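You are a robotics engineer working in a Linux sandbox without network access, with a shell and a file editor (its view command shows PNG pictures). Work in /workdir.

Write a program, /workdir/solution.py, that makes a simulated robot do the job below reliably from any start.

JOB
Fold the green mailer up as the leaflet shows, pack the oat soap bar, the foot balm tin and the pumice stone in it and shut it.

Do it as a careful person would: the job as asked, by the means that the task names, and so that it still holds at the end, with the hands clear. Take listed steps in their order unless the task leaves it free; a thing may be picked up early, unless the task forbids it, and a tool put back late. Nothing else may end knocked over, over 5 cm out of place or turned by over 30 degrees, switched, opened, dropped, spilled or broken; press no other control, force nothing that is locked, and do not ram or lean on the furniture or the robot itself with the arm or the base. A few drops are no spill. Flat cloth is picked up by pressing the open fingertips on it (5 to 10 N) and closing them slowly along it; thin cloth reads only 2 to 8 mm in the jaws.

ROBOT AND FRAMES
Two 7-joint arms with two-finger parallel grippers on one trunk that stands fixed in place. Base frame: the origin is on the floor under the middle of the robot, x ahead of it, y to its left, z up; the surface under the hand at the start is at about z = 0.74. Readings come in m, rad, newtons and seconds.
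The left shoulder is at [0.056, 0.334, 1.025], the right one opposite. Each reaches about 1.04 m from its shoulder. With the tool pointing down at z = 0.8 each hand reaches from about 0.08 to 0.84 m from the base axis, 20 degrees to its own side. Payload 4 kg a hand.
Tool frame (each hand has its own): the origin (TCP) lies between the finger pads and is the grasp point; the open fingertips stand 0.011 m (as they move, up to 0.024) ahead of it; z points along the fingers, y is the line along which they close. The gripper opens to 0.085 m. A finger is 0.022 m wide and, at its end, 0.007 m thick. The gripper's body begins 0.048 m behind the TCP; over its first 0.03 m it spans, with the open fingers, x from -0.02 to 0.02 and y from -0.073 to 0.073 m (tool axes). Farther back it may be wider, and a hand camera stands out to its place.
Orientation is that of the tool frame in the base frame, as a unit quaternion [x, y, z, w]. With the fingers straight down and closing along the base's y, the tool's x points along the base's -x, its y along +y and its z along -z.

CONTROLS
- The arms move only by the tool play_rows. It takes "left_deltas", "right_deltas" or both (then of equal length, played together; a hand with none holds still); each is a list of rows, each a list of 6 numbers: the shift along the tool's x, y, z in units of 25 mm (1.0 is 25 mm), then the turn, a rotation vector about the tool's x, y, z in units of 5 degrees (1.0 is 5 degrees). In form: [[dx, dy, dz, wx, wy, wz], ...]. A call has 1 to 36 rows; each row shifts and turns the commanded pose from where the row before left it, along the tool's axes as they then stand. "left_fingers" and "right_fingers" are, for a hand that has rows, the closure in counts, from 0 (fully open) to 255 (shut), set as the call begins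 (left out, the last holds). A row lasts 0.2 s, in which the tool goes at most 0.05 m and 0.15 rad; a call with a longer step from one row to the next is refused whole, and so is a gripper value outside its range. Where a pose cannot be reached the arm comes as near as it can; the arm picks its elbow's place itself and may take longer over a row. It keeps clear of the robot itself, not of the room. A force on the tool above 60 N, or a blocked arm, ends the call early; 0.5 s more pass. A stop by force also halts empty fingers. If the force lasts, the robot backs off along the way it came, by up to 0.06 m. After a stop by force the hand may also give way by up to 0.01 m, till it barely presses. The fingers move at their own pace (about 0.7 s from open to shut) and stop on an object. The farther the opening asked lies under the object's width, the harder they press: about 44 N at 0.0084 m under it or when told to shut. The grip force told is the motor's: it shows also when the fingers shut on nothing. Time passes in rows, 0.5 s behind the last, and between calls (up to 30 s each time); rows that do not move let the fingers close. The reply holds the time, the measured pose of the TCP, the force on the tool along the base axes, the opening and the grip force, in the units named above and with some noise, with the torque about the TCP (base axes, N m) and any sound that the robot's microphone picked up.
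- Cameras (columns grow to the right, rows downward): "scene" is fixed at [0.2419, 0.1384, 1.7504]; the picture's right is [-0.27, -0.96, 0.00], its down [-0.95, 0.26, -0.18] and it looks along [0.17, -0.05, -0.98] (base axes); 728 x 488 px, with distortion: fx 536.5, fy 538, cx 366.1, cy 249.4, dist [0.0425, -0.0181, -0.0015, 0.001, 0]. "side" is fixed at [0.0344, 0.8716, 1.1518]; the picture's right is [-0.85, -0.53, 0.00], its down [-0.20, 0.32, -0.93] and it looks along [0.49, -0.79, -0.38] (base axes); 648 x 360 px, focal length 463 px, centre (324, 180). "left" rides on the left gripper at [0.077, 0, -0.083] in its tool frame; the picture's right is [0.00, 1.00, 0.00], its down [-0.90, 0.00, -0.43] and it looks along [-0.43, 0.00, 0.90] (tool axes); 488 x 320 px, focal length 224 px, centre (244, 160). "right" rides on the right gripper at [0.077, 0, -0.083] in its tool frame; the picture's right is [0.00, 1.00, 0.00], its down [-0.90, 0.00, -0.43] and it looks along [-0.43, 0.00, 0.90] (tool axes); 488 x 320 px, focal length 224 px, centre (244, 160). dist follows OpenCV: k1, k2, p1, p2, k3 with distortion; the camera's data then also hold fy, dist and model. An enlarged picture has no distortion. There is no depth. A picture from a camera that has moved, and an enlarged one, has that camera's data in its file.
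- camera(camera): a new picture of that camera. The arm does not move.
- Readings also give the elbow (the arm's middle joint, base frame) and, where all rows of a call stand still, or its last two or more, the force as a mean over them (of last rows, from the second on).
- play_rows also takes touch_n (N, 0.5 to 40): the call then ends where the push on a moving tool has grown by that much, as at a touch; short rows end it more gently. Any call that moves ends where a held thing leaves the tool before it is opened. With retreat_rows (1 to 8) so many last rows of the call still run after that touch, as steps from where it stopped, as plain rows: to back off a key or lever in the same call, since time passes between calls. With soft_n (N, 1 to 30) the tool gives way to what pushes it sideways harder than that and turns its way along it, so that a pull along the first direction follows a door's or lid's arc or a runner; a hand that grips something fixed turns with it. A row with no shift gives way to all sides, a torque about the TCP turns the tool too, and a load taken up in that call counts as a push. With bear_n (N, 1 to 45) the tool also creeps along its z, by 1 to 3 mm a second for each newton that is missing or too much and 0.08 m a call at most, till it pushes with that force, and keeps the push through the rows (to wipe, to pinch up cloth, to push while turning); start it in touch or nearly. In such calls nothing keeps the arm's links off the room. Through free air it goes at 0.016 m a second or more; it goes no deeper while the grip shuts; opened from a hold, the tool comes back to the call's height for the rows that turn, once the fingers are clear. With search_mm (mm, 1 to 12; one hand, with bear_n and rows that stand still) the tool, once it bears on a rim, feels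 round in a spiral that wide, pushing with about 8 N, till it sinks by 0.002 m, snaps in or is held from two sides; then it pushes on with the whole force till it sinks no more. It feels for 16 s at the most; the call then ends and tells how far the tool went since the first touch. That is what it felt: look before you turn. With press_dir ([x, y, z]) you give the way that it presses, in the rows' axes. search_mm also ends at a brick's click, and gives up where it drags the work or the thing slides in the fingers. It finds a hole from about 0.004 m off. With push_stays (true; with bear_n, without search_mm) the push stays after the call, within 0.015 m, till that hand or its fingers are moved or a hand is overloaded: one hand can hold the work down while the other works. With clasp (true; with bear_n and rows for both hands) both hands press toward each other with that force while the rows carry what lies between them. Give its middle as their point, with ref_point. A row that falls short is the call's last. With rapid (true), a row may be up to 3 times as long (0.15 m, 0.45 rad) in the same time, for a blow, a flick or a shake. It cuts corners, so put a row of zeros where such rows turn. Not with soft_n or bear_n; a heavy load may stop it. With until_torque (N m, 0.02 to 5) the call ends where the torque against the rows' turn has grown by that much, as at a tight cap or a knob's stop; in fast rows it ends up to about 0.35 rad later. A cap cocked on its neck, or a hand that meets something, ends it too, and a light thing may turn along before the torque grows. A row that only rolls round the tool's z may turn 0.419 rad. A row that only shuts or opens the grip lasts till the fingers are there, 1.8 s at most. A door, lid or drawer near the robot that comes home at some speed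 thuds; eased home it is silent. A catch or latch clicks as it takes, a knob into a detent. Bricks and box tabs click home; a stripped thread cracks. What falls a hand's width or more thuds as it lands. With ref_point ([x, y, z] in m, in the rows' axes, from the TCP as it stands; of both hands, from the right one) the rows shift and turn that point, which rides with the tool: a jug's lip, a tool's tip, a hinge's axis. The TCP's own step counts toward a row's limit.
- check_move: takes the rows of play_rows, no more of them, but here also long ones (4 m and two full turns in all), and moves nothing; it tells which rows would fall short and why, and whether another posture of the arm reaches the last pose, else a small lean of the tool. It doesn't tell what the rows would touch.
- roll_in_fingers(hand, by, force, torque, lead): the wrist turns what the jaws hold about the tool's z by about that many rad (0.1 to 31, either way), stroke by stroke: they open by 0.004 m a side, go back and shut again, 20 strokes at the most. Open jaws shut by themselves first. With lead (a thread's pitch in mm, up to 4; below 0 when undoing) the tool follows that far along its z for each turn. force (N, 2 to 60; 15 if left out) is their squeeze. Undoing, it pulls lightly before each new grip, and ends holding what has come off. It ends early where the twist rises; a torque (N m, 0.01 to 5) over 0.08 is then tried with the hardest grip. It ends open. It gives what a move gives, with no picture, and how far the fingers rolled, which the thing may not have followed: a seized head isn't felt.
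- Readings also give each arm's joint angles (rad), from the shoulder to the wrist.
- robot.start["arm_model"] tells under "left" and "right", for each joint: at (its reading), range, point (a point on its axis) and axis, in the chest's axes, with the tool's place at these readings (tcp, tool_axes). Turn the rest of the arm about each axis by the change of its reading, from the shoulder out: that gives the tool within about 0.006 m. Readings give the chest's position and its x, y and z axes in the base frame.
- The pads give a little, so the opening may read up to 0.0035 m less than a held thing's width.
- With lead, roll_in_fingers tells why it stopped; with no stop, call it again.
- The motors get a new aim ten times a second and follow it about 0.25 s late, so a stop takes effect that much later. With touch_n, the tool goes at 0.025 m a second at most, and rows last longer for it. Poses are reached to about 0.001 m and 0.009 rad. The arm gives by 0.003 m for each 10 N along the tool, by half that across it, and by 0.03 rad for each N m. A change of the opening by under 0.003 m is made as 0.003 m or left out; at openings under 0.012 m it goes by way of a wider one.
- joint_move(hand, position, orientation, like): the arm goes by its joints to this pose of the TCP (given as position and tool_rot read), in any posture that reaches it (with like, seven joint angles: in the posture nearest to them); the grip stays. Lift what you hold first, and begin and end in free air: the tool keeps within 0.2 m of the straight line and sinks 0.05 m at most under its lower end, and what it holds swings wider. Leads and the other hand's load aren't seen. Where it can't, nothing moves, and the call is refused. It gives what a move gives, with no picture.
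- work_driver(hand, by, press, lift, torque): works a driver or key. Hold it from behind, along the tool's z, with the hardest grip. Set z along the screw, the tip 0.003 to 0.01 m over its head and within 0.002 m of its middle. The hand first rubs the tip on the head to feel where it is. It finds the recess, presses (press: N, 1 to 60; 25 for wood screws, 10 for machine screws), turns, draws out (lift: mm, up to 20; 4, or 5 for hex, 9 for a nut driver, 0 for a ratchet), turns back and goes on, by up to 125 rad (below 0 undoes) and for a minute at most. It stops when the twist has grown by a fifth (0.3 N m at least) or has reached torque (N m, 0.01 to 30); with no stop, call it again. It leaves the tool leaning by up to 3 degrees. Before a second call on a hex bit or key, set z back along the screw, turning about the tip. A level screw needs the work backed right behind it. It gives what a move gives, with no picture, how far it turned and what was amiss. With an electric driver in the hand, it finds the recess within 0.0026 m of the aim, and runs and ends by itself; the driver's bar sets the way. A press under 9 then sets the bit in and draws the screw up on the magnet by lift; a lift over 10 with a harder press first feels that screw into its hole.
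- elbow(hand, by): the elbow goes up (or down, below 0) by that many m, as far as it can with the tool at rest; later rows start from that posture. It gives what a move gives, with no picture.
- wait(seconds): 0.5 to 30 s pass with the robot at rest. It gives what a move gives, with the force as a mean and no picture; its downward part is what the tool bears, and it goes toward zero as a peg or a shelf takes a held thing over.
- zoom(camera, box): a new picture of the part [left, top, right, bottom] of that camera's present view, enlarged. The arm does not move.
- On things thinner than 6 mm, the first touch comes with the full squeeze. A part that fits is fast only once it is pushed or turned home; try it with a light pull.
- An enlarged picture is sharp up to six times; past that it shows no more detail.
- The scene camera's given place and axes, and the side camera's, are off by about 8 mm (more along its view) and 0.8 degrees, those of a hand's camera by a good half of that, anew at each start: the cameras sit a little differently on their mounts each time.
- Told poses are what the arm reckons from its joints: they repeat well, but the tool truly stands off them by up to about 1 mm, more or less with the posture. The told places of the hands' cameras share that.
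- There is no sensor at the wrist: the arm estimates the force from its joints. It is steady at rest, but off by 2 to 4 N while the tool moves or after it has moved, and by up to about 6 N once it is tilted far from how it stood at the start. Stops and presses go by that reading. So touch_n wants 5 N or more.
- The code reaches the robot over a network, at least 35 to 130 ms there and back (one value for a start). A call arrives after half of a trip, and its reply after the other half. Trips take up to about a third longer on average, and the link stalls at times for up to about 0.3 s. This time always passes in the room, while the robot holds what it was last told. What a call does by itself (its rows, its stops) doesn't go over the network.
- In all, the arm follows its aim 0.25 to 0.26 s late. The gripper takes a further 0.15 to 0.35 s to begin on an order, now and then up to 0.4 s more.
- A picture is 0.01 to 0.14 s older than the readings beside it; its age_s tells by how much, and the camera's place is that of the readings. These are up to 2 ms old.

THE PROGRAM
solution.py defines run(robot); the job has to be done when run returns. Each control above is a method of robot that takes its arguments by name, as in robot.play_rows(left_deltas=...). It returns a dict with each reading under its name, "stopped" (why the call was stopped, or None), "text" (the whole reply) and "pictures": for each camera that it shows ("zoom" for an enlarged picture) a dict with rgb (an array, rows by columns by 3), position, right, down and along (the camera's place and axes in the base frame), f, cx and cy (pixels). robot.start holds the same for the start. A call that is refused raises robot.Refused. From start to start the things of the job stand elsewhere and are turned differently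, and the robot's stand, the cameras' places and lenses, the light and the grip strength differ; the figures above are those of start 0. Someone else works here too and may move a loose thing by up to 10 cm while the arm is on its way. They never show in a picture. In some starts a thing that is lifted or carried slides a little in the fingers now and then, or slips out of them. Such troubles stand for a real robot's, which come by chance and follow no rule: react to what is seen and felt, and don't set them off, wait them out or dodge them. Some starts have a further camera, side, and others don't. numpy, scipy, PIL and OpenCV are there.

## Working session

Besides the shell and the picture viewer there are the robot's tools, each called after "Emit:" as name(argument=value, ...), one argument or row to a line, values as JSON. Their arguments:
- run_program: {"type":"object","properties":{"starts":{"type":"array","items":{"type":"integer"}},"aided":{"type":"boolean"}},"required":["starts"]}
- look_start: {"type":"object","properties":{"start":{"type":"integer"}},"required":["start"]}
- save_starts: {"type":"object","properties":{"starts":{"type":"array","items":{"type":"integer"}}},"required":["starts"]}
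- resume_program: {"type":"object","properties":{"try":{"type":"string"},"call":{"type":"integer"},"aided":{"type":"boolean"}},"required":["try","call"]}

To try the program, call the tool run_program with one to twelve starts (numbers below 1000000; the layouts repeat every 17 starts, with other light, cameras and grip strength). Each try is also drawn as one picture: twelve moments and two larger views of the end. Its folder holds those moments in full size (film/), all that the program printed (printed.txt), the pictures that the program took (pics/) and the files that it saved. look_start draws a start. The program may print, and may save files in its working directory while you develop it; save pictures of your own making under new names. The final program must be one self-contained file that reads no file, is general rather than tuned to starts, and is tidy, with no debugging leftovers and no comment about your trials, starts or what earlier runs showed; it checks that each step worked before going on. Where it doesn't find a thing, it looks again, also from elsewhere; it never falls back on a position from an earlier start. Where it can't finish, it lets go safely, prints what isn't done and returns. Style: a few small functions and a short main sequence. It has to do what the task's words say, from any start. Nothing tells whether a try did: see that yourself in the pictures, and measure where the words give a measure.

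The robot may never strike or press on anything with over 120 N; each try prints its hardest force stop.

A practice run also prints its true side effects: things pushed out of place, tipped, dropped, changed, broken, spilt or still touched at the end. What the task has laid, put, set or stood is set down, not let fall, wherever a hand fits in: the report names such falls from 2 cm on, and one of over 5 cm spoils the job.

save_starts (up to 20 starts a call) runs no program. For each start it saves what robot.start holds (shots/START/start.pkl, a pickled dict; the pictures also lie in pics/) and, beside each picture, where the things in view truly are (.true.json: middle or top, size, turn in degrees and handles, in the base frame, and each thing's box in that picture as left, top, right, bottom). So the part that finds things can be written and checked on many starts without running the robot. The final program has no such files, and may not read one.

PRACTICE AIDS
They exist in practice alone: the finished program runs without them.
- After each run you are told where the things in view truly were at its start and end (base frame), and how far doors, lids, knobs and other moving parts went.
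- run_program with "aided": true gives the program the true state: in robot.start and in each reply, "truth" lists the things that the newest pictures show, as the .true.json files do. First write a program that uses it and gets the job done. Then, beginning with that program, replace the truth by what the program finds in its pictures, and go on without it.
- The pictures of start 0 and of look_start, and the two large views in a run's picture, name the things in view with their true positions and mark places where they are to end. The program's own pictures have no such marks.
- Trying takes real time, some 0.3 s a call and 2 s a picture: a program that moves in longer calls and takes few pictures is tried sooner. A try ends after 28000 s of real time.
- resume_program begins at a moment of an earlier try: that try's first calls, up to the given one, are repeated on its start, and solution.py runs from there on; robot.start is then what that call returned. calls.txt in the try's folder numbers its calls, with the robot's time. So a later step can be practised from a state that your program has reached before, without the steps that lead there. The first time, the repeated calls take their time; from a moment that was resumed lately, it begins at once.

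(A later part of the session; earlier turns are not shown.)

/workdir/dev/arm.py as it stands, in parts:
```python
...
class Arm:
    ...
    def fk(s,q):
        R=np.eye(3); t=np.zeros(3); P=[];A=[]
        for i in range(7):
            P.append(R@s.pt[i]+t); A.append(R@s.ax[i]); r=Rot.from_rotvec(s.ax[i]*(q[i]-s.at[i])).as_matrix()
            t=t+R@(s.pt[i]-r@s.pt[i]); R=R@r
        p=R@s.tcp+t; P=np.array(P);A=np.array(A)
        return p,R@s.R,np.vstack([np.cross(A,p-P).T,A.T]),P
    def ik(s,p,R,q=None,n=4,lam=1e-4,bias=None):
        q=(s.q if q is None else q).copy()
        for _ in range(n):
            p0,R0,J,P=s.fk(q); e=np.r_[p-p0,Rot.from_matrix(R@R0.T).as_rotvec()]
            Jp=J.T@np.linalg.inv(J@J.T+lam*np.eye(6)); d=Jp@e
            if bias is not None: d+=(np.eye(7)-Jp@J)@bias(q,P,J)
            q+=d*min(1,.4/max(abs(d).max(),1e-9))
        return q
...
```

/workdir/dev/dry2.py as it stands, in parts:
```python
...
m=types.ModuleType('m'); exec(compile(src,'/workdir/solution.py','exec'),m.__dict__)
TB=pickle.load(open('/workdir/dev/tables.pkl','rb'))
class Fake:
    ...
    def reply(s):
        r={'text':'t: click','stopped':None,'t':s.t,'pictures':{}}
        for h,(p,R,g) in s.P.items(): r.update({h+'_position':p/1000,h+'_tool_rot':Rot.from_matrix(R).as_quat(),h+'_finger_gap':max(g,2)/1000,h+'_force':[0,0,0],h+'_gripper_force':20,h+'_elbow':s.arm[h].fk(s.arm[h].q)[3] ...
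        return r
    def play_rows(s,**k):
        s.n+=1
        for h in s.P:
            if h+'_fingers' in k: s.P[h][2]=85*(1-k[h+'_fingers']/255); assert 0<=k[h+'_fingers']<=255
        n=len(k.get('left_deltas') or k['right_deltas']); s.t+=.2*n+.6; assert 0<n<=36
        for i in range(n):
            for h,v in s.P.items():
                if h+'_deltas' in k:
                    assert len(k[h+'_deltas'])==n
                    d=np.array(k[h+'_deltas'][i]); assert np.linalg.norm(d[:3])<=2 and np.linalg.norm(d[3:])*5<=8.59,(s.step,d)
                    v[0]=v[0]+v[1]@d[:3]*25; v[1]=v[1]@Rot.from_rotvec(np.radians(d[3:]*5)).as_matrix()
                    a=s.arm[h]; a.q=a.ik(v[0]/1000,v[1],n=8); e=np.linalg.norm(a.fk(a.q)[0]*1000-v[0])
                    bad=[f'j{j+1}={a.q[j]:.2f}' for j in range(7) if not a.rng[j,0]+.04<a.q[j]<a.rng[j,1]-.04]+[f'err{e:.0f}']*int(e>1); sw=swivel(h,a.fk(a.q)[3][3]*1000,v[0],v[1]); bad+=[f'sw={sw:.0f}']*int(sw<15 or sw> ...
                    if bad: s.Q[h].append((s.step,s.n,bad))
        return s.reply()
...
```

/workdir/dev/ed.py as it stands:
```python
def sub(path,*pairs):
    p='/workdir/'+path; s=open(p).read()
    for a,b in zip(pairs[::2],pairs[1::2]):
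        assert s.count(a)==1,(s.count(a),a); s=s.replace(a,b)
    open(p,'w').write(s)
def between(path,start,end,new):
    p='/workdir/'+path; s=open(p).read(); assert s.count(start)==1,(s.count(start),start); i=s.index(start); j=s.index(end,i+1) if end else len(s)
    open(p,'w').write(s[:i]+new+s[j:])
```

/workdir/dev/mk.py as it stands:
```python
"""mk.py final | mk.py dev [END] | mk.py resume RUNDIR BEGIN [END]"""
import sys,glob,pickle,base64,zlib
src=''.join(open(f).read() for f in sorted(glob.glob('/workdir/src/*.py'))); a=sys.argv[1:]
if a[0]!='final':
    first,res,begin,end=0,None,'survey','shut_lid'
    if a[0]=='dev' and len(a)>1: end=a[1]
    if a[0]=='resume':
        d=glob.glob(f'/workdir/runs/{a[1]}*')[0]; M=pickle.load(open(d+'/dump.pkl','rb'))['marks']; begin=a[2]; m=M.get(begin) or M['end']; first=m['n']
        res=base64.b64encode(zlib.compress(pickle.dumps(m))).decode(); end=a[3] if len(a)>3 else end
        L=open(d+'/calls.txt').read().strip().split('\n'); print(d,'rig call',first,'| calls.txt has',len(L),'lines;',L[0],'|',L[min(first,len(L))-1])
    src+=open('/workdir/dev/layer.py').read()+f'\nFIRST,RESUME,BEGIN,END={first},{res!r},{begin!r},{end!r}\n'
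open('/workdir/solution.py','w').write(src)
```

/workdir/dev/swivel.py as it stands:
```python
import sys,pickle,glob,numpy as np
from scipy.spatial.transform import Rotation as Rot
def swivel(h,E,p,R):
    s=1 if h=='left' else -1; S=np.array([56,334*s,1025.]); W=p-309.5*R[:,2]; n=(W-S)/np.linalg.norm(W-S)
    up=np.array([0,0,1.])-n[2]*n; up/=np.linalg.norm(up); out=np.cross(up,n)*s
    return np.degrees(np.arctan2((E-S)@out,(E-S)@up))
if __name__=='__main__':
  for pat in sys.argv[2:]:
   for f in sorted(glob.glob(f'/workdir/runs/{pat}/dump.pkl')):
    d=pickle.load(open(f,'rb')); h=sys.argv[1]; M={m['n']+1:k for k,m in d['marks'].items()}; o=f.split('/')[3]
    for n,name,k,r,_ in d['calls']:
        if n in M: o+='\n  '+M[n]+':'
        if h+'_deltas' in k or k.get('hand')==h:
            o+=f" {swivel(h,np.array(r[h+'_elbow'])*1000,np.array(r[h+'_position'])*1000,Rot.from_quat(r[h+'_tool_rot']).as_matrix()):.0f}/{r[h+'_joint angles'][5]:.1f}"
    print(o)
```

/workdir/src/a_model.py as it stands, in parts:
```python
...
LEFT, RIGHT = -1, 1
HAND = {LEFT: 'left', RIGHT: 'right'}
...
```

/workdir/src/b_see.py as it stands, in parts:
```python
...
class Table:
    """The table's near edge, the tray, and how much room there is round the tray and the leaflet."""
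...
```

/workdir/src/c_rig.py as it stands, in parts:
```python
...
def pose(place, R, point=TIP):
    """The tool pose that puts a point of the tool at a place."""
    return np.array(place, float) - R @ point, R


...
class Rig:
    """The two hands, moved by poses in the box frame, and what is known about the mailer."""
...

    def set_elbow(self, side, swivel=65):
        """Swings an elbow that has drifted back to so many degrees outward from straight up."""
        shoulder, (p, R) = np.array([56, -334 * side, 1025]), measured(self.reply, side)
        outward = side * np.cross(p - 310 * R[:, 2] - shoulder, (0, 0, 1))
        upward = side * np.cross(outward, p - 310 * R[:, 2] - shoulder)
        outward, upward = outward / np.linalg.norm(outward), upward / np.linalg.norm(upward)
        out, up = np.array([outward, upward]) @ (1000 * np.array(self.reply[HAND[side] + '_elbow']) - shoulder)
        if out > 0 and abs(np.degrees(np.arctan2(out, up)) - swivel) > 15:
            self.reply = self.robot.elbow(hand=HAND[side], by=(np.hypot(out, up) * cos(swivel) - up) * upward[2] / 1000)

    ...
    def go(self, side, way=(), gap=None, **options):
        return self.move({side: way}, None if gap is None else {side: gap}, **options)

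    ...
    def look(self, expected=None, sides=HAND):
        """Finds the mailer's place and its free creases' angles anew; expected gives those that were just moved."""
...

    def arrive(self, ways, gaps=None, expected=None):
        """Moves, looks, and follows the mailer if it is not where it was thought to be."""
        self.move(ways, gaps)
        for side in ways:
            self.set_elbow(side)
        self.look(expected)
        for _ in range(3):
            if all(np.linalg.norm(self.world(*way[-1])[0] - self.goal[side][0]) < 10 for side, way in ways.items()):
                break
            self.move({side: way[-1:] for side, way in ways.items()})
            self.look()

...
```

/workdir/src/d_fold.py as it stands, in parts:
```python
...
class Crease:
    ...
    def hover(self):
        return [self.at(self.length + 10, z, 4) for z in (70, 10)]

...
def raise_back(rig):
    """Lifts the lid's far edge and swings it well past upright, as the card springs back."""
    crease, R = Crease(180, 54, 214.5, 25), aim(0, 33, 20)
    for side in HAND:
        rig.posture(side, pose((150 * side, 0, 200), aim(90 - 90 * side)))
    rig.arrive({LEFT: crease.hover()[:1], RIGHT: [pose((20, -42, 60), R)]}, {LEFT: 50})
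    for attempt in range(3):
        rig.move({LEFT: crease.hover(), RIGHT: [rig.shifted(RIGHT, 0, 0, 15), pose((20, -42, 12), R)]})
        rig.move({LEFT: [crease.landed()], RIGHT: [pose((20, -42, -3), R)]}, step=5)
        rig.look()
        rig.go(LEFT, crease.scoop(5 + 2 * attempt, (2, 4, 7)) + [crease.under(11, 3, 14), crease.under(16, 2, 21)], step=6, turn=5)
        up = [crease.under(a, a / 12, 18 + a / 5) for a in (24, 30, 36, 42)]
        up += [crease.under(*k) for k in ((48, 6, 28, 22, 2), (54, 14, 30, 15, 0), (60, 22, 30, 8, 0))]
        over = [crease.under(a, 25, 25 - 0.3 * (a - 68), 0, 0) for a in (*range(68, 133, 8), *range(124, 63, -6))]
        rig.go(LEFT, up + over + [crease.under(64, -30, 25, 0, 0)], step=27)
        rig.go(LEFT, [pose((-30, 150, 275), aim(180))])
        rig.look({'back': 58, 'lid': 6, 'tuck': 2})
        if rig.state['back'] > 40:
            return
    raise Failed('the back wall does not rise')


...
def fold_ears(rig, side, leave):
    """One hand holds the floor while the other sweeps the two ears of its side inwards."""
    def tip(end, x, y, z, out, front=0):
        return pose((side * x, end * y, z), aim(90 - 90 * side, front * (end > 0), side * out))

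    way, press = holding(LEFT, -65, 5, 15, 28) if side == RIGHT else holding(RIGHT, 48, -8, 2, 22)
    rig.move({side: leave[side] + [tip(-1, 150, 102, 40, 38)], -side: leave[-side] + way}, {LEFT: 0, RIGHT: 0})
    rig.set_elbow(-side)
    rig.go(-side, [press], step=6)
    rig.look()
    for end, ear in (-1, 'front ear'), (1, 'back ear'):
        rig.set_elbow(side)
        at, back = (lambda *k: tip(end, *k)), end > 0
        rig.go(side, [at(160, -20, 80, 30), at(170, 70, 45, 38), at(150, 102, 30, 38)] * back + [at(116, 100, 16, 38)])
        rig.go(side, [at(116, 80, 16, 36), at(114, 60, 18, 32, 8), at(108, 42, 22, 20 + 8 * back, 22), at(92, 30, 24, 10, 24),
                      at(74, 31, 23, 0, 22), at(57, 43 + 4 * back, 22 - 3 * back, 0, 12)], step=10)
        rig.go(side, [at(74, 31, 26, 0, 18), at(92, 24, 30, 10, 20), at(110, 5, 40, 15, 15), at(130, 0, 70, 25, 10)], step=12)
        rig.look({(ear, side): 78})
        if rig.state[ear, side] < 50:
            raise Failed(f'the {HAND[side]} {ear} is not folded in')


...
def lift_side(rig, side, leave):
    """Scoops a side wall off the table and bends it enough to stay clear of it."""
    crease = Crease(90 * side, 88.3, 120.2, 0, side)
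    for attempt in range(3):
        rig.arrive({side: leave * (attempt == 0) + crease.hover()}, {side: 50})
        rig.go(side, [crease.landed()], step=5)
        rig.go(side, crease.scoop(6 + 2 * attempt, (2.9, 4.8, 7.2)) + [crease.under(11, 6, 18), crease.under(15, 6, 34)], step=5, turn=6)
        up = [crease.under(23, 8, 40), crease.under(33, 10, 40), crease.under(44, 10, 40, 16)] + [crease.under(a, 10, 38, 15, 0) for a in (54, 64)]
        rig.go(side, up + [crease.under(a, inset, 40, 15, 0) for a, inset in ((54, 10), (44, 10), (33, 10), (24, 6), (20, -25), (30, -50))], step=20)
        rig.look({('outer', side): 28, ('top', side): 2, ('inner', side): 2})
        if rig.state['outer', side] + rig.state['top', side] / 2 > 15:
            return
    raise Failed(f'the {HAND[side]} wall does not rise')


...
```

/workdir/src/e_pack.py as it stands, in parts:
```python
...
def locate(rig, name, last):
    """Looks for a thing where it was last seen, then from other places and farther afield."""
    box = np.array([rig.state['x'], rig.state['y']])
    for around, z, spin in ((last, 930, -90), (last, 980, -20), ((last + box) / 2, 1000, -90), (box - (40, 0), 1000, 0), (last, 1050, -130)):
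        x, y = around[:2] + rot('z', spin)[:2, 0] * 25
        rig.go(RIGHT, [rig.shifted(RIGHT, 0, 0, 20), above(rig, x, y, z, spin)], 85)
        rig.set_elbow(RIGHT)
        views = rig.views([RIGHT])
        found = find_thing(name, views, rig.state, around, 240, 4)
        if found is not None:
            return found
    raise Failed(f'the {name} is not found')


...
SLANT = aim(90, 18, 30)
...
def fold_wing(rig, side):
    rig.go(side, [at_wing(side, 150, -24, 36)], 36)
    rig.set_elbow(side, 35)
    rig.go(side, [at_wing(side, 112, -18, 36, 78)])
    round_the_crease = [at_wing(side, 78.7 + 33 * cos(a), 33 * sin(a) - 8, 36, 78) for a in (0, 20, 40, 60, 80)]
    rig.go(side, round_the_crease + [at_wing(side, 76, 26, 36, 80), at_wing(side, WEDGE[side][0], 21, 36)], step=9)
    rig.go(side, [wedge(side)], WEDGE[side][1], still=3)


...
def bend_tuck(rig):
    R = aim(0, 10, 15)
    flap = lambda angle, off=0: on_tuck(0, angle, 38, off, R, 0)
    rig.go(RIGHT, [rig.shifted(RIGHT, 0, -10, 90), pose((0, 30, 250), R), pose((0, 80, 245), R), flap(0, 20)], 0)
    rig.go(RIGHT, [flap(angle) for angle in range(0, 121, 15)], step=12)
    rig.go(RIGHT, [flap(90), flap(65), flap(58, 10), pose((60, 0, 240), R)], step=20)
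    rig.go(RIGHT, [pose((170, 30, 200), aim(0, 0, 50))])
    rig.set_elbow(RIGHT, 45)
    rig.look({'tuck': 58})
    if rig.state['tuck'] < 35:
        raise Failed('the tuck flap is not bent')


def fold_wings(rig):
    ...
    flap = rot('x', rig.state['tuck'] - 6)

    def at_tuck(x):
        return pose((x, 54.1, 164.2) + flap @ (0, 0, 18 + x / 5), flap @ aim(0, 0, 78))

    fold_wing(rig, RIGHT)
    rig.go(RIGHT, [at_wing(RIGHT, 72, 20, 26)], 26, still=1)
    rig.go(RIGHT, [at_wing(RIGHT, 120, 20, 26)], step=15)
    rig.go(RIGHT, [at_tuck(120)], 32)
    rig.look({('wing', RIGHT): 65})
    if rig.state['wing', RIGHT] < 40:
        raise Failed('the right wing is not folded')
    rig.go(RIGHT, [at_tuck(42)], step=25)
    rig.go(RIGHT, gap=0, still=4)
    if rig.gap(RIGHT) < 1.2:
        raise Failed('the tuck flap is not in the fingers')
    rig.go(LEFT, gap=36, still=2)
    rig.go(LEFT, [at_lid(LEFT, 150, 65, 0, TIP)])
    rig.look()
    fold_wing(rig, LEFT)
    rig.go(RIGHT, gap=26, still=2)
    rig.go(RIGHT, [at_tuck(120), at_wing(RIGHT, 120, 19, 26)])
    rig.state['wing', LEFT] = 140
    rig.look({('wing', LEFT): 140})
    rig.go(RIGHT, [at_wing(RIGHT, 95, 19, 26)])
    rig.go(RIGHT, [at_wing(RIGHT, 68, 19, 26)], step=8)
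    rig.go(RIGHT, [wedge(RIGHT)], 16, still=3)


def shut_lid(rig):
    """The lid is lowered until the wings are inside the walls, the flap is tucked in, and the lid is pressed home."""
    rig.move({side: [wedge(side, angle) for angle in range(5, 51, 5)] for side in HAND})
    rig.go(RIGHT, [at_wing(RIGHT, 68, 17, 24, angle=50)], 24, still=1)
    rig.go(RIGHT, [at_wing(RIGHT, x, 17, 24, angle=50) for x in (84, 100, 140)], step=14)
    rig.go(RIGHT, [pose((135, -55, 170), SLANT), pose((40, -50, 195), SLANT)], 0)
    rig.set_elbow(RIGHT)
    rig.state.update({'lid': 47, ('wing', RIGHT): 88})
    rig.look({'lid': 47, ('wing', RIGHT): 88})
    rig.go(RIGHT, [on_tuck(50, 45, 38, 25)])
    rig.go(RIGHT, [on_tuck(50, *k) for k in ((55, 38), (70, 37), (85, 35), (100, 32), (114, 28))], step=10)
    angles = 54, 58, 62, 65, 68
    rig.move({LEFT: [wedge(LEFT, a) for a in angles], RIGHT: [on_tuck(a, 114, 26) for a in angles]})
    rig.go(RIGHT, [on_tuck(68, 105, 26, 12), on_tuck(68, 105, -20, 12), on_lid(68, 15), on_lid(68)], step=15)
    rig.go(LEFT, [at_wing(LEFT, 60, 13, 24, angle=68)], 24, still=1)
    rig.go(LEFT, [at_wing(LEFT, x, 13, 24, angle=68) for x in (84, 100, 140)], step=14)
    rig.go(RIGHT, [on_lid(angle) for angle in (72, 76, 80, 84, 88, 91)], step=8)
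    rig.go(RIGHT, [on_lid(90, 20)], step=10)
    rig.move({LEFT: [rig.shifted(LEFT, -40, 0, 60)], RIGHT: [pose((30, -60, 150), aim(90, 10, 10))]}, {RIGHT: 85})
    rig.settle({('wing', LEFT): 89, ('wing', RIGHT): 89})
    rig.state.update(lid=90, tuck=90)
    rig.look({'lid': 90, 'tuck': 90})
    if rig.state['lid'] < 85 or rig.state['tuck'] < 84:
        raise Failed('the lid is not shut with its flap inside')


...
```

```bash
cd /workdir && cat > dev/swsearch.py <<'EOF'
"""for each stretch between set_elbow/posture calls: worst margin by starting swivel"""
import sys; layouts=sys.argv[1:]; sys.argv=sys.argv[:1]
exec(open('/workdir/dev/dry2.py').read())
from multiprocessing import Pool
REC=[]
class Rec(Fake):
    def play_rows(s,**k):
        for h,v in s.P.items():
            if h+'_fingers' in k: v[2]=85*(1-k[h+'_fingers']/255)
            for d in k.get(h+'_deltas',[]):
                d=np.array(d); v[0]=v[0]+v[1]@d[:3]*25; v[1]=v[1]@Rot.from_rotvec(np.radians(d[3:]*5)).as_matrix()
                if abs(d).max()>1e-6: s.seg[h][-1][1].append((v[0]/1000,v[1]))
        return s.reply()
def mark(self,side,sw=65):
    f=self.robot; h=m.HAND[side]; fr=sys._getframe(1)
    if fr.f_code.co_name=='arrive': fr=fr.f_back
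    f.seg[h].append((f'{h[0]} {f.step}/{fr.f_code.co_name}:{fr.f_lineno} ({sw})',[(f.P[h][0]/1000,f.P[h][1])]))
_p=m.Rig.posture
def post(self,side,t): _p(self,side,t); mark(self,side,'P')
m.Rig.set_elbow=mark; m.Rig.posture=post
SW=range(25,116,15)
def sim(job):
    name,path=job; h='left' if name[0]=='l' else 'right'; a=Arm(h); out=[]; p,R=path[0]
    for sw in SW:
        q=np.array([-0.7,1.2,-1.5,2.1,1.25,1.35,1.77] if h=='left' else [0.5,1.2,-1.2,1.3,1.1,1.35,1.57]); q=a.ik(p,R,q,40)
        for _ in range(25):
            _,_,J,P=a.fk(q); nv=np.linalg.svd(J)[2][-1]; s0=swivel(h,P[3]*1000,p*1000,R)
            if abs(s0-sw)<.5: break
            ds=(swivel(h,a.fk(q+nv*1e-3)[3][3]*1000,p*1000,R)-s0)/1e-3; q=a.ik(p,R,q+nv*np.clip((sw-s0)/ds,-.3,.3),3)
        if q[5]<0: q[4]+=np.pi; q[5]*=-1; q[6]+=np.pi
        q=(q+np.pi)%(2*np.pi)-np.pi; worst=(9,'')
        for p1,R1 in path:
            q=a.ik(p1,R1,q,4); mg=np.minimum(q-a.rng[:,0],a.rng[:,1]-q); j=mg.argmin(); worst=min(worst,(mg[j],f'j{j+1}'),(q[5]+.1,'w0'))
        out.append(worst)
    return name,out
jobs=[]
for L in map(int,layouts):
    tb,st=TB[L]; table=m.Table.__new__(m.Table); table.__dict__.update(tb)
    m.find_blank=lambda *a:{k:st[k] for k in('x','y','yaw')}; m.fit=lambda v,s,*a:(s,1); m.Table,T=(lambda *a:table),m.Table
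    m.find_thing=lambda name,*a:np.r_[table.tray+{'p':(-40,-60),'o':(60,0),'f':(0,60)}[name[0]],{'p':30,'o':110,'f':0}[name[0]]]
    f=Rec(); f.seg={h:[('',[])] for h in f.P}; rig=m.Rig(f)
    for step in m.STEPS: f.step=step.__name__; step(rig)
    m.Table=T; jobs+=[s for h in f.seg for s in f.seg[h] if len(s[1])>1]
res={}
for name,out in Pool().map(sim,jobs): res[name]=[min(a,b) for a,b in zip(out,res.get(name,out))]
print(' '*46,''.join(f'{s:<9}' for s in SW))
for name,out in res.items(): print(f'{name:46}',' '.join(f'{v:5.2f} {w}' for v,w in out))
EOF
nproc; time OMP_NUM_THREADS=1 python3 dev/swsearch.py 1 2 3
```

```text
2
                                               25       40       55       70       85       100      115      
l survey/post:19 (P)                            0.05 j7  0.21 j7  0.25 j4  0.25 j4  0.15 j6 -0.02 j6 -0.20 j6
l square_up/slide:641 (65)                      0.16 j4  0.17 j4  0.17 j4  0.17 j4  0.17 j4  0.17 j4  0.08 j6
l raise_back/post:19 (P)                        0.62 j4  0.58 j6  0.51 j6  0.43 j6  0.31 j6  0.11 j6 -0.10 j6
l raise_back/raise_back:701 (65)                0.02 j6 -0.01 j6 -0.06 j6 -0.12 j6 -0.20 j6 -0.29 j6 -0.42 j6
l raise_front/slide:641 (65)                    0.25 w0  0.23 w0  0.24 w0  0.30 w0  0.32 j4  0.32 j6  0.09 j6
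l fold_right_ears/fold_ears:743 (65)            0.23 w0  0.24 w0  0.32 j4  0.32 j4  0.32 j4  0.32 j4  0.20 j6
l fold_left_ears/fold_ears:747 (65)            -0.12 w0 -0.13 w0 -0.20 w0  0.17 j4  0.17 j4  0.17 j4  0.17 j4
l stand_walls/stand_walls:776 (65)              0.20 j7  0.27 j4  0.28 j4  0.28 j4  0.28 j4  0.18 j6 -0.03 j6
l roll_left_wall/lift_side:794 (65)            -1.79 w0 -1.78 w0 -0.21 j7 -0.10 j7  0.00 j7  0.08 j4 -0.03 j2
l hold_lid/hold_lid:871 (65)                    0.19 j6  0.24 j6  0.27 j6  0.28 j6  0.27 j6  0.24 j6  0.20 j6
l fold_wings/fold_wing:1009 (35)               -0.67 j7 -0.34 j7 -0.06 j7  0.16 j7  0.16 j2 -0.02 j2 -0.18 j2
r survey/post:19 (P)                            0.32 w0  0.36 j4  0.36 j4  0.29 j6  0.13 j6 -0.04 j6 -0.22 j6
r square_up/slide:641 (65)                      0.24 w0  0.31 j4  0.32 j4  0.32 j4  0.32 j4  0.32 j4  0.09 j6
r raise_back/post:19 (P)                        0.11 w0  0.56 j6  0.47 j6  0.35 j6  0.22 j6  0.07 j6 -0.11 j6
r raise_back/raise_back:701 (65)                0.52 w0  0.61 j4  0.61 j4  0.59 j6  0.37 j6  0.16 j6 -0.02 j6
r raise_front/slide:641 (65)                   -0.30 w0 -0.72 w0 -0.02 w0  0.33 j4  0.33 j4  0.08 j6 -0.18 j6
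r fold_right_ears/fold_ears:747 (65)           -1.31 w0 -0.92 w0 -0.03 w0  0.36 j4  0.36 j4  0.36 j4  0.21 j6
r fold_left_ears/fold_ears:743 (65)             0.43 w0  0.56 j4  0.56 j4  0.56 j4  0.56 j4  0.45 j6  0.29 j6
r stand_walls/stand_walls:776 (65)              0.55 j4  0.56 j4  0.56 j4  0.40 j6  0.20 j6  0.01 j6 -0.21 j6
r roll_right_wall/lift_side:794 (65)           -1.34 w0 -1.27 w0  0.03 w0  0.22 j4  0.22 j4  0.11 j6 -0.25 j6
r pack/locate:890 (65)                          0.22 j4  0.21 j4  0.21 j4  0.21 j4  0.19 j6  0.03 j6 -0.20 j6
r bend_tuck/bend_tuck:1041 (45)                 0.69 w0  0.55 w0  0.48 j2  0.32 j2  0.22 j2  0.13 j2  0.04 j2
r fold_wings/fold_wing:1009 (35)               -1.58 j7 -1.34 j7 -0.26 j7 -0.20 w0 -0.24 w0 -0.37 w0 -0.72 w0
r shut_lid/shut_lid:1084 (65)                   0.21 w0  0.50 w0  0.72 j4  0.66 j6  0.49 j6  0.31 j6  0.12 j6
real	0m24.810s
user	0m40.707s
sys	0m0.353s
```

```bash
cd /workdir && cat > /tmp/e.py <<'EOF'
import sys; sys.path.insert(0,'/workdir/dev')
from ed import *
sub('src/c_rig.py','swivel=65','swivel=76','- swivel) > 15','- swivel) > 8','def arrive(self, ways, gaps=None, expected=None):','def arrive(self, ways, gaps=None, swivel=76):',
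'''            self.set_elbow(side)
        self.look(expected)''','''            self.set_elbow(side, swivel)
        self.look()''')
sub('src/d_fold.py','''RIGHT: [pose((20, -42, 60), R)]}, {LEFT: 50})''','''RIGHT: [pose((20, -42, 60), R)]}, {LEFT: 50}, 55)''',
'''crease.hover()}, {side: 50})''','''crease.hover()}, {side: 50}, 85 - 10 * side)''')
sub('src/e_pack.py','rig.set_elbow(side, 35)','rig.set_elbow(side)','''    rig.go(RIGHT, [at_tuck(120)], 32)
''','''    rig.go(RIGHT, [at_tuck(120)], 32)
    rig.set_elbow(RIGHT)
''','''    rig.state['wing', LEFT] = 140
''','''    rig.set_elbow(RIGHT)
    rig.state['wing', LEFT] = 140
''','''for x in (84, 100, 140)], step=14)
    rig.go(RIGHT, [pose((135''','''for x in (84, 100, 140)], step=14)
    rig.set_elbow(RIGHT)
    rig.go(RIGHT, [pose((135''')
EOF
python3 /tmp/e.py; OMP_NUM_THREADS=1 python3 dev/swsearch.py 1 2 3 | tail -7
```

```text
r pack/locate:890 (65)                          0.22 j4  0.21 j4  0.21 j4  0.21 j4  0.19 j6  0.03 j6 -0.20 j6
r bend_tuck/bend_tuck:1041 (45)                 0.69 w0  0.55 w0  0.48 j2  0.32 j2  0.22 j2  0.13 j2  0.04 j2
r fold_wings/fold_wing:1009 (65)               -1.13 j7 -0.77 j7 -0.11 w0 -0.08 w0 -0.12 w0 -0.26 w0  0.23 j2
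r fold_wings/fold_wings:1058 (65)              -0.71 j7 -0.76 j7 -0.80 j7 -0.82 j7 -0.40 w0 -0.72 w0  0.16 j2
r fold_wings/fold_wings:1072 (65)              -1.18 j7 -1.40 j7 -0.21 j7 -0.11 w0 -0.17 w0 -0.37 w0  0.02 w0
r shut_lid/shut_lid:1085 (65)                  -0.50 w0 -0.46 w0 -0.53 w0 -0.33 w0 -0.28 w0 -0.11 w0  0.10 j2
r shut_lid/shut_lid:1087 (65)                   0.21 w0  0.50 w0  0.72 j4  0.66 j6  0.49 j6  0.31 j6  0.12 j6
```

```bash
cd /workdir && cat > /tmp/e.py <<'EOF'
import sys; sys.path.insert(0,'/workdir/dev')
from ed import *
sub('src/e_pack.py','''    rig.set_elbow(side)
''','''    rig.set_elbow(side, 96 + 20 * side)
''','''    rig.go(RIGHT, [at_tuck(120)], 32)
    rig.set_elbow(RIGHT)
''','''    rig.go(RIGHT, [at_tuck(120)], 32)
''','''    rig.set_elbow(RIGHT)
    rig.state['wing', LEFT] = 140
''','''    rig.set_elbow(RIGHT, 116)
    rig.state['wing', LEFT] = 140
''','''    rig.set_elbow(RIGHT)
    rig.go(RIGHT, [pose((135''','''    rig.go(RIGHT, [pose((135''','rig.set_elbow(RIGHT, 45)','rig.set_elbow(RIGHT, 70)','''pose((40, -50, 195), SLANT)], 0)
    rig.set_elbow(RIGHT)''','''pose((40, -50, 195), SLANT)], 0)
    rig.set_elbow(RIGHT, 70)''')
EOF
python3 /tmp/e.py; python3 dev/dry2.py 1 2 3 | grep -v -e '->' ; python3 dev/mk.py dev
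```

```text
layout 1 edge 224.0 tray [412. -32.] blank [368, 275, -120] work [409. 295. 477. 295.]
   t=373 calls=171 pics=80 elbows=18
   left {'raise_back': 'j6=2.04@21', 'roll_left_wall': 'sw=113@61', 'hold_lid': 'sw=111@96'}
   right {'fold_wings': 'sw=111@145', 'shut_lid': 'w0=-0.06@162'}
layout 2 edge 224.0 tray [ 436. -132.] blank [328, 174, -98] work [404. 220. 447. 220.]
   t=369 calls=168 pics=78 elbows=19
   left {'raise_back': 'j6=2.02@18', 'roll_left_wall': 'sw=113@58', 'hold_lid': 'sw=110@93'}
   right {'fold_wings': 'sw=114@155', 'shut_lid': 'sw=110@156'}
layout 3 edge 372.0 tray [ 612. -188.] blank [559, 157, -29] work [432. 215. 517. 215.]
   t=383 calls=174 pics=82 elbows=20
   left {'raise_back': 'j6=2.10@24', 'roll_left_wall': 'sw=112@64', 'hold_lid': 'sw=112@99'}
   right {'fold_wings': 'sw=110@160'}
```

Emit:
run_program(
  starts=[1,3,12,9],
  aided=true,
)

```text
start 1: the program ran to its end; ended at 201 s after 122 calls; force stops 0; side effects: none; picture: runs/032_start1/film.png
truly, at the start (base frame, m): green mailer middle [0.368, 0.275, 0.741], turned -120.0 degrees; oat soap bar middle [0.339, -0.006, 0.755], turned -109.0 degrees; green mailer inside top [0.372, 0.273, 0.743], turned -120.0 degrees; foot balm tin middle [0.413, -0.032, 0.754], turned -109.0 degrees; pumice stone middle [0.486, -0.057, 0.755], turned -109.0 degrees; gift tray middle [0.413, -0.032, 0.746], turned -109.0 degrees; green mailer right lid wing middle [0.462, 0.108, 0.741], turned to 0.0 degrees (shut 90.0, open 0.0); green mailer right back ear middle [0.384, 0.14, 0.741], turned to 0.0 degrees (shut 90.0, open 0.0); green mailer right inner wall middle [0.277, 0.118, 0.741], turned to 0.0 degrees (shut 90.0, open 0.0); green mailer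 right wall top middle [0.293, 0.146, 0.741], turned to 0.0 degrees (shut 90.0, open 0.0); green mailer left outer wall middle [0.427, 0.377, 0.741], turned to -0.0 degrees (shut 90.0, open 0.0); green mailer left back ear middle [0.493, 0.328, 0.741], turned to 0.0 degrees (shut 90.0, open 0.0); green mailer left wall top middle [0.443, 0.405, 0.741], turned to 0.0 degrees (shut 90.0, open 0.0); green mailer right outer wall middle [0.309, 0.174, 0.741], turned to -0.0 degrees (shut 90.0, open 0.0); green mailer left inner wall middle [0.459, 0.432, 0.741], turned to 0.0 degrees (shut 90.0, open 0.0); green mailer left front ear middle [0.352, 0.41, 0.741], turned to -0.0 degrees (shut 90.0, open 0.0)
truly, at the end (base frame, m): green mailer middle [0.481, 0.296, 0.741], turned -90.0 degrees; oat soap bar middle [0.348, -0.008, 0.755], turned -112.0 degrees; green mailer inside top [0.485, 0.296, 0.743], turned -90.0 degrees; foot balm tin middle [0.42, -0.038, 0.754], turned -112.0 degrees; pumice stone middle [0.492, -0.067, 0.755], turned -112.0 degrees; green mailer back wall middle [0.554, 0.297, 0.764], turned to 50.0 degrees (shut 90.0, open 0.0); green mailer left back ear middle [0.552, 0.405, 0.763], turned to 0.0 degrees (shut 90.0, open 0.0); green mailer left outer wall middle [0.48, 0.414, 0.742], turned to 0.1 degrees (shut 90.0, open 0.0); green mailer lid middle [0.605, 0.297, 0.827], turned to 1.8 degrees (shut 90.0, open 0.0); green mailer left lid wing middle [0.605, 0.395, 0.828], turned to 0.0 degrees (shut 90.0, open 0.0); green mailer front wall middle [0.399, 0.296, 0.741], turned to -0.0 degrees (shut 90.0, open 0.0); green mailer right front ear middle [0.4, 0.187, 0.742], turned to 0.0 degrees (shut 90.0, open 0.0); green mailer left wall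 top middle [0.48, 0.446, 0.742], turned to 0.2 degrees (shut 90.0, open 0.0); green mailer left front ear middle [0.399, 0.404, 0.742], turned to 0.0 degrees (shut 90.0, open 0.0); green mailer left inner wall middle [0.48, 0.478, 0.742], turned to -0.0 degrees (shut 90.0, open 0.0); green mailer right back ear middle [0.554, 0.188, 0.763], turned to 0.0 degrees (shut 90.0, open 0.0)
truly, parts that move: green mailer right lid wing turns from 90 (shut) to 0 (open) degrees: 0 at the start, 0 to 0 on the way, 0 at the end; green mailer right back ear turns from 90 (shut) to 0 (open) degrees: 0 at the start, 0 to 0 on the way, 0 at the end; green mailer right inner wall turns from 90 (shut) to 0 (open) degrees: 0 at the start, -0.1 to 0 on the way, -0.1 at the end; green mailer right wall top turns from 90 (shut) to 0 (open) degrees: 0 at the start, 0 to 0.6 on the way, 0.6 at the end; green mailer left outer wall turns from 90 (shut) to 0 (open) degrees: -0 at the start, -0 to 0.4 on the way, 0.1 at the end; green mailer left back ear turns from 90 (shut) to 0 (open) degrees: 0 at the start, 0 to 0 on the way, 0 at the end; green mailer left wall top turns from 90 (shut) to 0 (open) degrees: 0 at the start, 0 to 0.2 on the way, 0.2 at the end; green mailer right outer wall turns from 90 (shut) to 0 (open) degrees: -0 at the start, -0 to 0.5 on the way, 0 at the end
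FAILED in raise_front at call 122: the front wall does not rise

start 3: the program ran to its end; ended at 184 s after 123 calls; force stops 0; side effects: none; picture: runs/032_start3/film.png
truly, at the start (base frame, m): green mailer middle [0.559, 0.158, 0.741], turned -29.0 degrees; oat soap bar middle [0.543, -0.148, 0.755], turned -120.0 degrees; green mailer inside top [0.561, 0.161, 0.743], turned -29.0 degrees; foot balm tin middle [0.61, -0.187, 0.754], turned -120.0 degrees; pumice stone middle [0.678, -0.226, 0.755], turned -120.0 degrees; green mailer left outer wall middle [0.456, 0.215, 0.741], turned to -0.0 degrees (shut 90.0, open 0.0); green mailer front wall middle [0.519, 0.085, 0.741], turned to 0.0 degrees (shut 90.0, open 0.0); green mailer left front ear middle [0.425, 0.139, 0.741], turned to -0.0 degrees (shut 90.0, open 0.0); green mailer back wall middle [0.6, 0.231, 0.741], turned to -0.0 degrees (shut 90.0, open 0.0); green mailer left wall top middle [0.428, 0.23, 0.741], turned to -0.0 degrees (shut 90.0, open 0.0); green mailer left back ear middle [0.504, 0.282, 0.741], turned to 0.0 degrees (shut 90.0, open 0.0); green mailer left inner wall middle [0.4, 0.246, 0.741], turned to 0.0 degrees (shut 90.0, open 0.0); green mailer right outer wall middle [0.662, 0.101, 0.741], turned to -0.0 degrees (shut 90.0, open 0.0); green mailer right front ear middle [0.615, 0.034, 0.741], turned to -0.0 degrees (shut 90.0, open 0.0); green mailer right back ear middle [0.694, 0.176, 0.741], turned to 0.0 degrees (shut 90.0, open 0.0); green mailer lid middle [0.639, 0.302, 0.741], turned to -0.0 degrees (shut 90.0, open 0.0)
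truly, at the end (base frame, m): green mailer middle [0.527, 0.216, 0.741], turned -88.0 degrees; oat soap bar middle [0.543, -0.148, 0.755], turned -120.0 degrees; green mailer inside top [0.531, 0.216, 0.743], turned -88.0 degrees; foot balm tin middle [0.61, -0.187, 0.754], turned -120.0 degrees; pumice stone middle [0.678, -0.226, 0.755], turned -120.0 degrees; green mailer back wall middle [0.6, 0.218, 0.764], turned to 49.3 degrees (shut 90.0, open 0.0); green mailer left back ear middle [0.596, 0.326, 0.762], turned to 0.0 degrees (shut 90.0, open 0.0); green mailer left outer wall middle [0.524, 0.333, 0.742], turned to 0.1 degrees (shut 90.0, open 0.0); green mailer lid middle [0.649, 0.219, 0.829], turned to 5.9 degrees (shut 90.0, open 0.0); green mailer left lid wing middle [0.646, 0.317, 0.829], turned to 0.0 degrees (shut 90.0, open 0.0); green mailer front wall middle [0.444, 0.213, 0.742], turned to 0.0 degrees (shut 90.0, open 0.0); green mailer right front ear middle [0.448, 0.105, 0.742], turned to 0.0 degrees (shut 90.0, open 0.0); green mailer left wall top middle [0.523, 0.365, 0.742], turned to 0.2 degrees (shut 90.0, open 0.0); green mailer left front ear middle [0.442, 0.322, 0.742], turned to 0.0 degrees (shut 90.0, open 0.0); green mailer left inner wall middle [0.522, 0.397, 0.742], turned to -0.0 degrees (shut 90.0, open 0.0); green mailer right back ear middle [0.602, 0.109, 0.762], turned to 0.0 degrees (shut 90.0, open 0.0)
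truly, parts that move: green mailer left outer wall turns from 90 (shut) to 0 (open) degrees: -0 at the start, -0 to 0.3 on the way, 0.1 at the end; green mailer front wall turns from 90 (shut) to 0 (open) degrees: 0 at the start, 0 to 1.4 on the way, 0 at the end; green mailer left front ear turns from 90 (shut) to 0 (open) degrees: -0 at the start, -0 to -0 on the way, 0 at the end; green mailer back wall turns from 90 (shut) to 0 (open) degrees: -0 at the start, -0 to 75.2 on the way, 49.3 at the end; green mailer left wall top turns from 90 (shut) to 0 (open) degrees: -0 at the start, -0 to 0.2 on the way, 0.2 at the end; green mailer left back ear turns from 90 (shut) to 0 (open) degrees: 0 at the start, 0 to 0 on the way, 0 at the end; green mailer left inner wall turns from 90 (shut) to 0 (open) degrees: 0 at the start, 0 to 0 on the way, -0 at the end; green mailer right outer wall turns from 90 (shut) to 0 (open) degrees: -0 at the start, -0 to 0.3 on the way, 0 at the end
FAILED in raise_front at call 123: the front wall does not rise

start 12: the program ran to its end; ended at 175 s after 117 calls; force stops 0; side effects: none; picture: runs/032_start12/film.png
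truly, at the start (base frame, m): green mailer middle [0.434, 0.226, 0.741], turned -168.0 degrees; oat soap bar middle [0.384, -0.143, 0.755], turned -115.0 degrees; green mailer inside top [0.435, 0.223, 0.743], turned -168.0 degrees; foot balm tin middle [0.455, -0.176, 0.754], turned -115.0 degrees; pumice stone middle [0.526, -0.209, 0.755], turned -115.0 degrees; green mailer left outer wall middle [0.549, 0.251, 0.741], turned to -0.0 degrees (shut 90.0, open 0.0); green mailer left front ear middle [0.523, 0.329, 0.741], turned to -0.0 degrees (shut 90.0, open 0.0); green mailer front wall middle [0.417, 0.307, 0.741], turned to 0.0 degrees (shut 90.0, open 0.0); green mailer left wall top middle [0.581, 0.258, 0.741], turned to 0.0 degrees (shut 90.0, open 0.0); green mailer left back ear middle [0.558, 0.17, 0.741], turned to 0.0 degrees (shut 90.0, open 0.0); green mailer back wall middle [0.452, 0.145, 0.741], turned to -0.0 degrees (shut 90.0, open 0.0); green mailer left inner wall middle [0.612, 0.265, 0.741], turned to 0.0 degrees (shut 90.0, open 0.0); gift tray middle [0.455, -0.176, 0.746], turned -115.0 degrees; green mailer right outer wall middle [0.319, 0.202, 0.741], turned to -0.0 degrees (shut 90.0, open 0.0); green mailer left lid wing middle [0.565, 0.086, 0.741], turned to 0.0 degrees (shut 90.0, open 0.0); green mailer lid middle [0.469, 0.066, 0.741], turned to -0.0 degrees (shut 90.0, open 0.0)
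truly, at the end (base frame, m): green mailer middle [0.448, 0.216, 0.741], turned -88.0 degrees; oat soap bar middle [0.384, -0.143, 0.755], turned -115.0 degrees; green mailer inside top [0.452, 0.216, 0.743], turned -88.0 degrees; foot balm tin middle [0.455, -0.176, 0.754], turned -115.0 degrees; pumice stone middle [0.526, -0.209, 0.755], turned -115.0 degrees; green mailer back wall middle [0.52, 0.219, 0.764], turned to 51.6 degrees (shut 90.0, open 0.0); green mailer left back ear middle [0.515, 0.328, 0.763], turned to 0.0 degrees (shut 90.0, open 0.0); green mailer left outer wall middle [0.444, 0.334, 0.742], turned to 0.1 degrees (shut 90.0, open 0.0); green mailer lid middle [0.57, 0.221, 0.829], turned to 1.6 degrees (shut 90.0, open 0.0); green mailer left lid wing middle [0.566, 0.319, 0.829], turned to 0.0 degrees (shut 90.0, open 0.0); green mailer front wall middle [0.366, 0.213, 0.742], turned to 0.0 degrees (shut 90.0, open 0.0); green mailer right front ear middle [0.371, 0.105, 0.742], turned to 0.0 degrees (shut 90.0, open 0.0); green mailer left wall top middle [0.442, 0.366, 0.742], turned to 0.2 degrees (shut 90.0, open 0.0); green mailer left front ear middle [0.362, 0.322, 0.742], turned to 0.0 degrees (shut 90.0, open 0.0); green mailer left inner wall middle [0.441, 0.398, 0.742], turned to -0.0 degrees (shut 90.0, open 0.0); green mailer right back ear middle [0.523, 0.111, 0.763], turned to 0.0 degrees (shut 90.0, open 0.0)
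truly, parts that move: green mailer left outer wall turns from 90 (shut) to 0 (open) degrees: -0 at the start, -0 to 0.4 on the way, 0.1 at the end; green mailer left front ear turns from 90 (shut) to 0 (open) degrees: -0 at the start, -0 to -0 on the way, 0 at the end; green mailer front wall turns from 90 (shut) to 0 (open) degrees: 0 at the start, 0 to 1.4 on the way, 0 at the end; green mailer left wall top turns from 90 (shut) to 0 (open) degrees: 0 at the start, 0 to 0.2 on the way, 0.2 at the end; green mailer left back ear turns from 90 (shut) to 0 (open) degrees: 0 at the start, 0 to 0 on the way, 0 at the end; green mailer back wall turns from 90 (shut) to 0 (open) degrees: -0 at the start, -0 to 78.3 on the way, 51.6 at the end; green mailer left inner wall turns from 90 (shut) to 0 (open) degrees: 0 at the start, 0 to 0 on the way, -0 at the end; green mailer right outer wall turns from 90 (shut) to 0 (open) degrees: -0 at the start, -0 to 0.4 on the way, 0 at the end
FAILED in raise_front at call 117: the front wall does not rise

start 9: the program ran to its end; ended at 190 s after 114 calls; force stops 0; side effects: none; picture: runs/032_start9/film.png
truly, at the start (base frame, m): green mailer middle [0.391, 0.302, 0.741], turned -108.0 degrees; oat soap bar middle [0.518, -0.055, 0.755], turned 138.0 degrees; green mailer inside top [0.394, 0.301, 0.743], turned -108.0 degrees; foot balm tin middle [0.466, -0.113, 0.754], turned 138.0 degrees; pumice stone middle [0.414, -0.171, 0.755], turned 138.0 degrees; gift tray middle [0.466, -0.113, 0.746], turned 138.0 degrees; green mailer left back ear middle [0.502, 0.38, 0.741], turned to 0.0 degrees (shut 90.0, open 0.0); green mailer left lid wing middle [0.578, 0.344, 0.741], turned to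 0.0 degrees (shut 90.0, open 0.0); green mailer back wall middle [0.47, 0.276, 0.741], turned to -0.0 degrees (shut 90.0, open 0.0); green mailer lid middle [0.547, 0.251, 0.741], turned to -0.0 degrees (shut 90.0, open 0.0); green mailer left outer wall middle [0.427, 0.414, 0.741], turned to -0.0 degrees (shut 90.0, open 0.0); green mailer left wall top middle [0.437, 0.445, 0.741], turned to 0.0 degrees (shut 90.0, open 0.0); green mailer left inner wall middle [0.447, 0.475, 0.741], turned to 0.0 degrees (shut 90.0, open 0.0); green mailer tuck flap middle [0.621, 0.227, 0.741], turned to -0.0 degrees (shut 90.0, open 0.0); green mailer left front ear middle [0.347, 0.431, 0.741], turned to -0.0 degrees (shut 90.0, open 0.0); green mailer right lid wing middle [0.517, 0.158, 0.741], turned to 0.0 degrees (shut 90.0, open 0.0)
truly, at the end (base frame, m): green mailer middle [0.485, 0.292, 0.741], turned -89.0 degrees; oat soap bar middle [0.518, -0.055, 0.755], turned 138.0 degrees; green mailer inside top [0.489, 0.292, 0.743], turned -89.0 degrees; foot balm tin middle [0.466, -0.113, 0.754], turned 138.0 degrees; pumice stone middle [0.414, -0.171, 0.755], turned 138.0 degrees; green mailer back wall middle [0.559, 0.293, 0.763], turned to 47.3 degrees (shut 90.0, open 0.0); green mailer left back ear middle [0.556, 0.401, 0.762], turned to 0.0 degrees (shut 90.0, open 0.0); green mailer left outer wall middle [0.484, 0.409, 0.742], turned to 0.1 degrees (shut 90.0, open 0.0); green mailer lid middle [0.609, 0.294, 0.827], turned to 7.0 degrees (shut 90.0, open 0.0); green mailer left lid wing middle [0.608, 0.392, 0.827], turned to 0.0 degrees (shut 90.0, open 0.0); green mailer front wall middle [0.403, 0.29, 0.742], turned to 0.0 degrees (shut 90.0, open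 0.0); green mailer right front ear middle [0.406, 0.182, 0.742], turned to 0.0 degrees (shut 90.0, open 0.0); green mailer left wall top middle [0.483, 0.442, 0.742], turned to 0.2 degrees (shut 90.0, open 0.0); green mailer left front ear middle [0.402, 0.399, 0.742], turned to 0.0 degrees (shut 90.0, open 0.0); green mailer left inner wall middle [0.482, 0.473, 0.742], turned to -0.0 degrees (shut 90.0, open 0.0); green mailer right back ear middle [0.56, 0.184, 0.762], turned to 0.0 degrees (shut 90.0, open 0.0)
truly, parts that move: green mailer left back ear turns from 90 (shut) to 0 (open) degrees: 0 at the start, 0 to 0 on the way, 0 at the end; green mailer left lid wing turns from 90 (shut) to 0 (open) degrees: 0 at the start, 0 to 0 on the way, 0 at the end; green mailer back wall turns from 90 (shut) to 0 (open) degrees: -0 at the start, -0 to 73.9 on the way, 47.3 at the end; green mailer lid turns from 90 (shut) to 0 (open) degrees: -0 at the start, -0 to 10.8 on the way, 7 at the end; green mailer left outer wall turns from 90 (shut) to 0 (open) degrees: -0 at the start, -0 to 0.4 on the way, 0.1 at the end; green mailer left wall top turns from 90 (shut) to 0 (open) degrees: 0 at the start, 0 to 0.3 on the way, 0.2 at the end; green mailer left inner wall turns from 90 (shut) to 0 (open) degrees: 0 at the start, 0 to 0 on the way, -0 at the end; green mailer tuck flap turns from 90 (shut) to 0 (open) degrees: -0 at the start, -0 to 2.1 on the way, 1.5 at the end
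FAILED in raise_front at call 114: the front wall does not rise
```

```bash
cd /workdir && sed -n "/== raise_back/,\$p" runs/032_start12/log.txt | cut -c1-170 | head -38; cat dev/s1.py | sed -n 1,40p | grep -n -A14 "def scoop"; grep -A10 "def front" dev/s1.py
```

```text
== raise_back
[43] 49s raise_back:700 |l [-150,0,200] F[0,2,-1] g0/19 | box 404,216,-91 
[44] 52s raise_back:700 |r [151,0,200] F[-1,1,1] g0/19 | box 404,216,-91 
[45] 55s raise_back:701 |l [-34,253,72] F[-2,-1,2] g50/0 |r [20,-42,60] F[-1,0,2] g0/19 | box 404,216,-91 
[46] 56s set_elbow:493 |l [-34,253,72] F[-1,-1,0] g50/0 | box 404,216,-91 
[47] 57s set_elbow:493 |r [20,-42,60] F[0,-1,0] g0/19 | box 404,216,-91 
   LOOK[49] err 1.2,-0.4,0.3 q0.99 0.2s 
[50] 59s raise_back:703 |l [-34,253,12] F[1,0,1] g50/0 |r [20,-42,11] F[1,0,0] g0/20 | box 404,216,-91 
[51] 60s raise_back:704 |l [-37,255,2] F[2,-1,5] g50/0 |r [20,-41,7] F[5,-3,16] g0/19 | box 405,216,-91 
   LOOK[53] err 0.2,-0.9,0.3 q0.98 0.1s 
[54] 66s raise_back:706 |l [-32,233,63] F[-3,2,-1] g51/1 | box 402,218,-90 back=9 lid=8 tuck=2
[55] 74s raise_back:710 |l [-33,57,195] F[0,0,2] g50/0 | box 402,218,-90 back=78 front=1 lid=4 tuck=2
[56] 75s raise_back:710 |l [-33,138,230] F[0,0,2] g50/0 | box 402,218,-90 back=55 front=1 lid=2 tuck=2
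[57] 77s raise_back:711 |l [-29,149,279] F[-2,0,1] g50/0 | box 402,218,-90 back=55 front=1 tuck=2
   LOOK[59] err 0.9,-0.6,0.1 q1.00 0.3s back=54/55 lid=2/2 tuck=2/2
== raise_front
[60] 80s slide:641 |l [-125,-1,80] F[0,-1,2] g0/18 |r [125,0,80] F[-2,0,-1] g0/20 | box 402,217,-90 
[61] 81s set_elbow:493 |l [-125,0,80] F[1,0,0] g0/18 | box 402,217,-90 
[62] 82s set_elbow:493 |r [125,0,80] F[0,0,0] g0/20 | box 402,217,-90 
   LOOK[64] err 1.5,0.2,0.3 q1.00 0.2s back=54/55 lid=3/2 tuck=2/2
[65] 84s slide:648 |l [-126,1,12] F[0,-1,2] g0/18 |r [125,0,12] F[-1,0,0] g0/19 | box 402,217,-90 
[66] 86s slide:649 |l [-126,43,3] F[-2,-7,15] g0/14 |r [124,39,3] F[0,-4,13] g0/20 | box 439,218,-90 
[67] 88s slide:641 |l [-125,0,80] F[-1,1,-1] g0/18 |r [125,0,80] F[-2,1,1] g0/19 | box 441,217,-90 
   LOOK[69] err 0.5,-0.6,0.2 q1.00 0.2s back=52/55 lid=2/2 tuck=2/2
[70] 92s raise_front:723 |l [10,25,12] F[0,1,2] g0/18 |r [37,-96,12] F[0,-1,1] g50/0 | box 441,217,-90 back=52 front=1 lid=2
[71] 94s raise_front:724 |l [10,25,8] F[-3,-2,24] g0/17 |r [41,-98,2] F[0,0,4] g50/0 | box 441,217,-90 back=52 front=1 lid=2
   LOOK[73] err 1.7,-0.7,0.5 q0.97 0.2s back=51/52 lid=2/2 tuck=2/2
[74] 99s raise_front:726 |r [36,-78,29] F[-1,-1,0] g50/0 | box 442,217,-89 back=52 lid=2
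[75] 104s raise_front:728 |r [37,-93,73] F[0,2,0] g50/0 | box 442,217,-89 back=52 lid=2
   LOOK[77] err 1.0,-1.0,-0.1 q0.99 0.3s back=50/52 front=-0/0 lid=4/2 tuck=1/2
[78] 105s raise_front:732 |l [-25,16,61] F[2,2,-1] g0/17 |r [67,-93,113] F[0,0,0] g50/0 | box 442,217,-89 back=52 lid=2
[79] 110s slide:641 |l [-125,1,80] F[1,-1,1] g0/18 |r [126,1,80] F[0,-1,0] g0/18 | box 442,217,-89 
[80] 111s set_elbow:493 |r [125,1,80] F[-2,1,0] g0/18 | box 442,217,-89 
   LOOK[82] err 1.3,0.0,-0.3 q1.00 0.1s back=52/52 front=-1/0 lid=3/2 tuck=1/2
[83] 115s raise_front:723 |l [10,25,13] F[-3,0,1] g0/17 |r [37,-96,12] F[0,0,2] g50/0 | box 442,217,-89 back=52 lid=2
[84] 116s raise_front:724 |l [10,25,7] F[-6,-4,25] g0/17 |r [40,-98,2] F[-1,2,3] g50/0 | box 442,217,-89 back=52 lid=2
   LOOK[86] err 1.8,-0.2,-0.1 q0.97 0.1s back=50/52 front=-0/0 lid=3/2 tuck=1/2
[87] 122s raise_front:726 |r [36,-77,29] F[-1,-1,0] g50/0 | box 444,216,-89 back=52 lid=2
```

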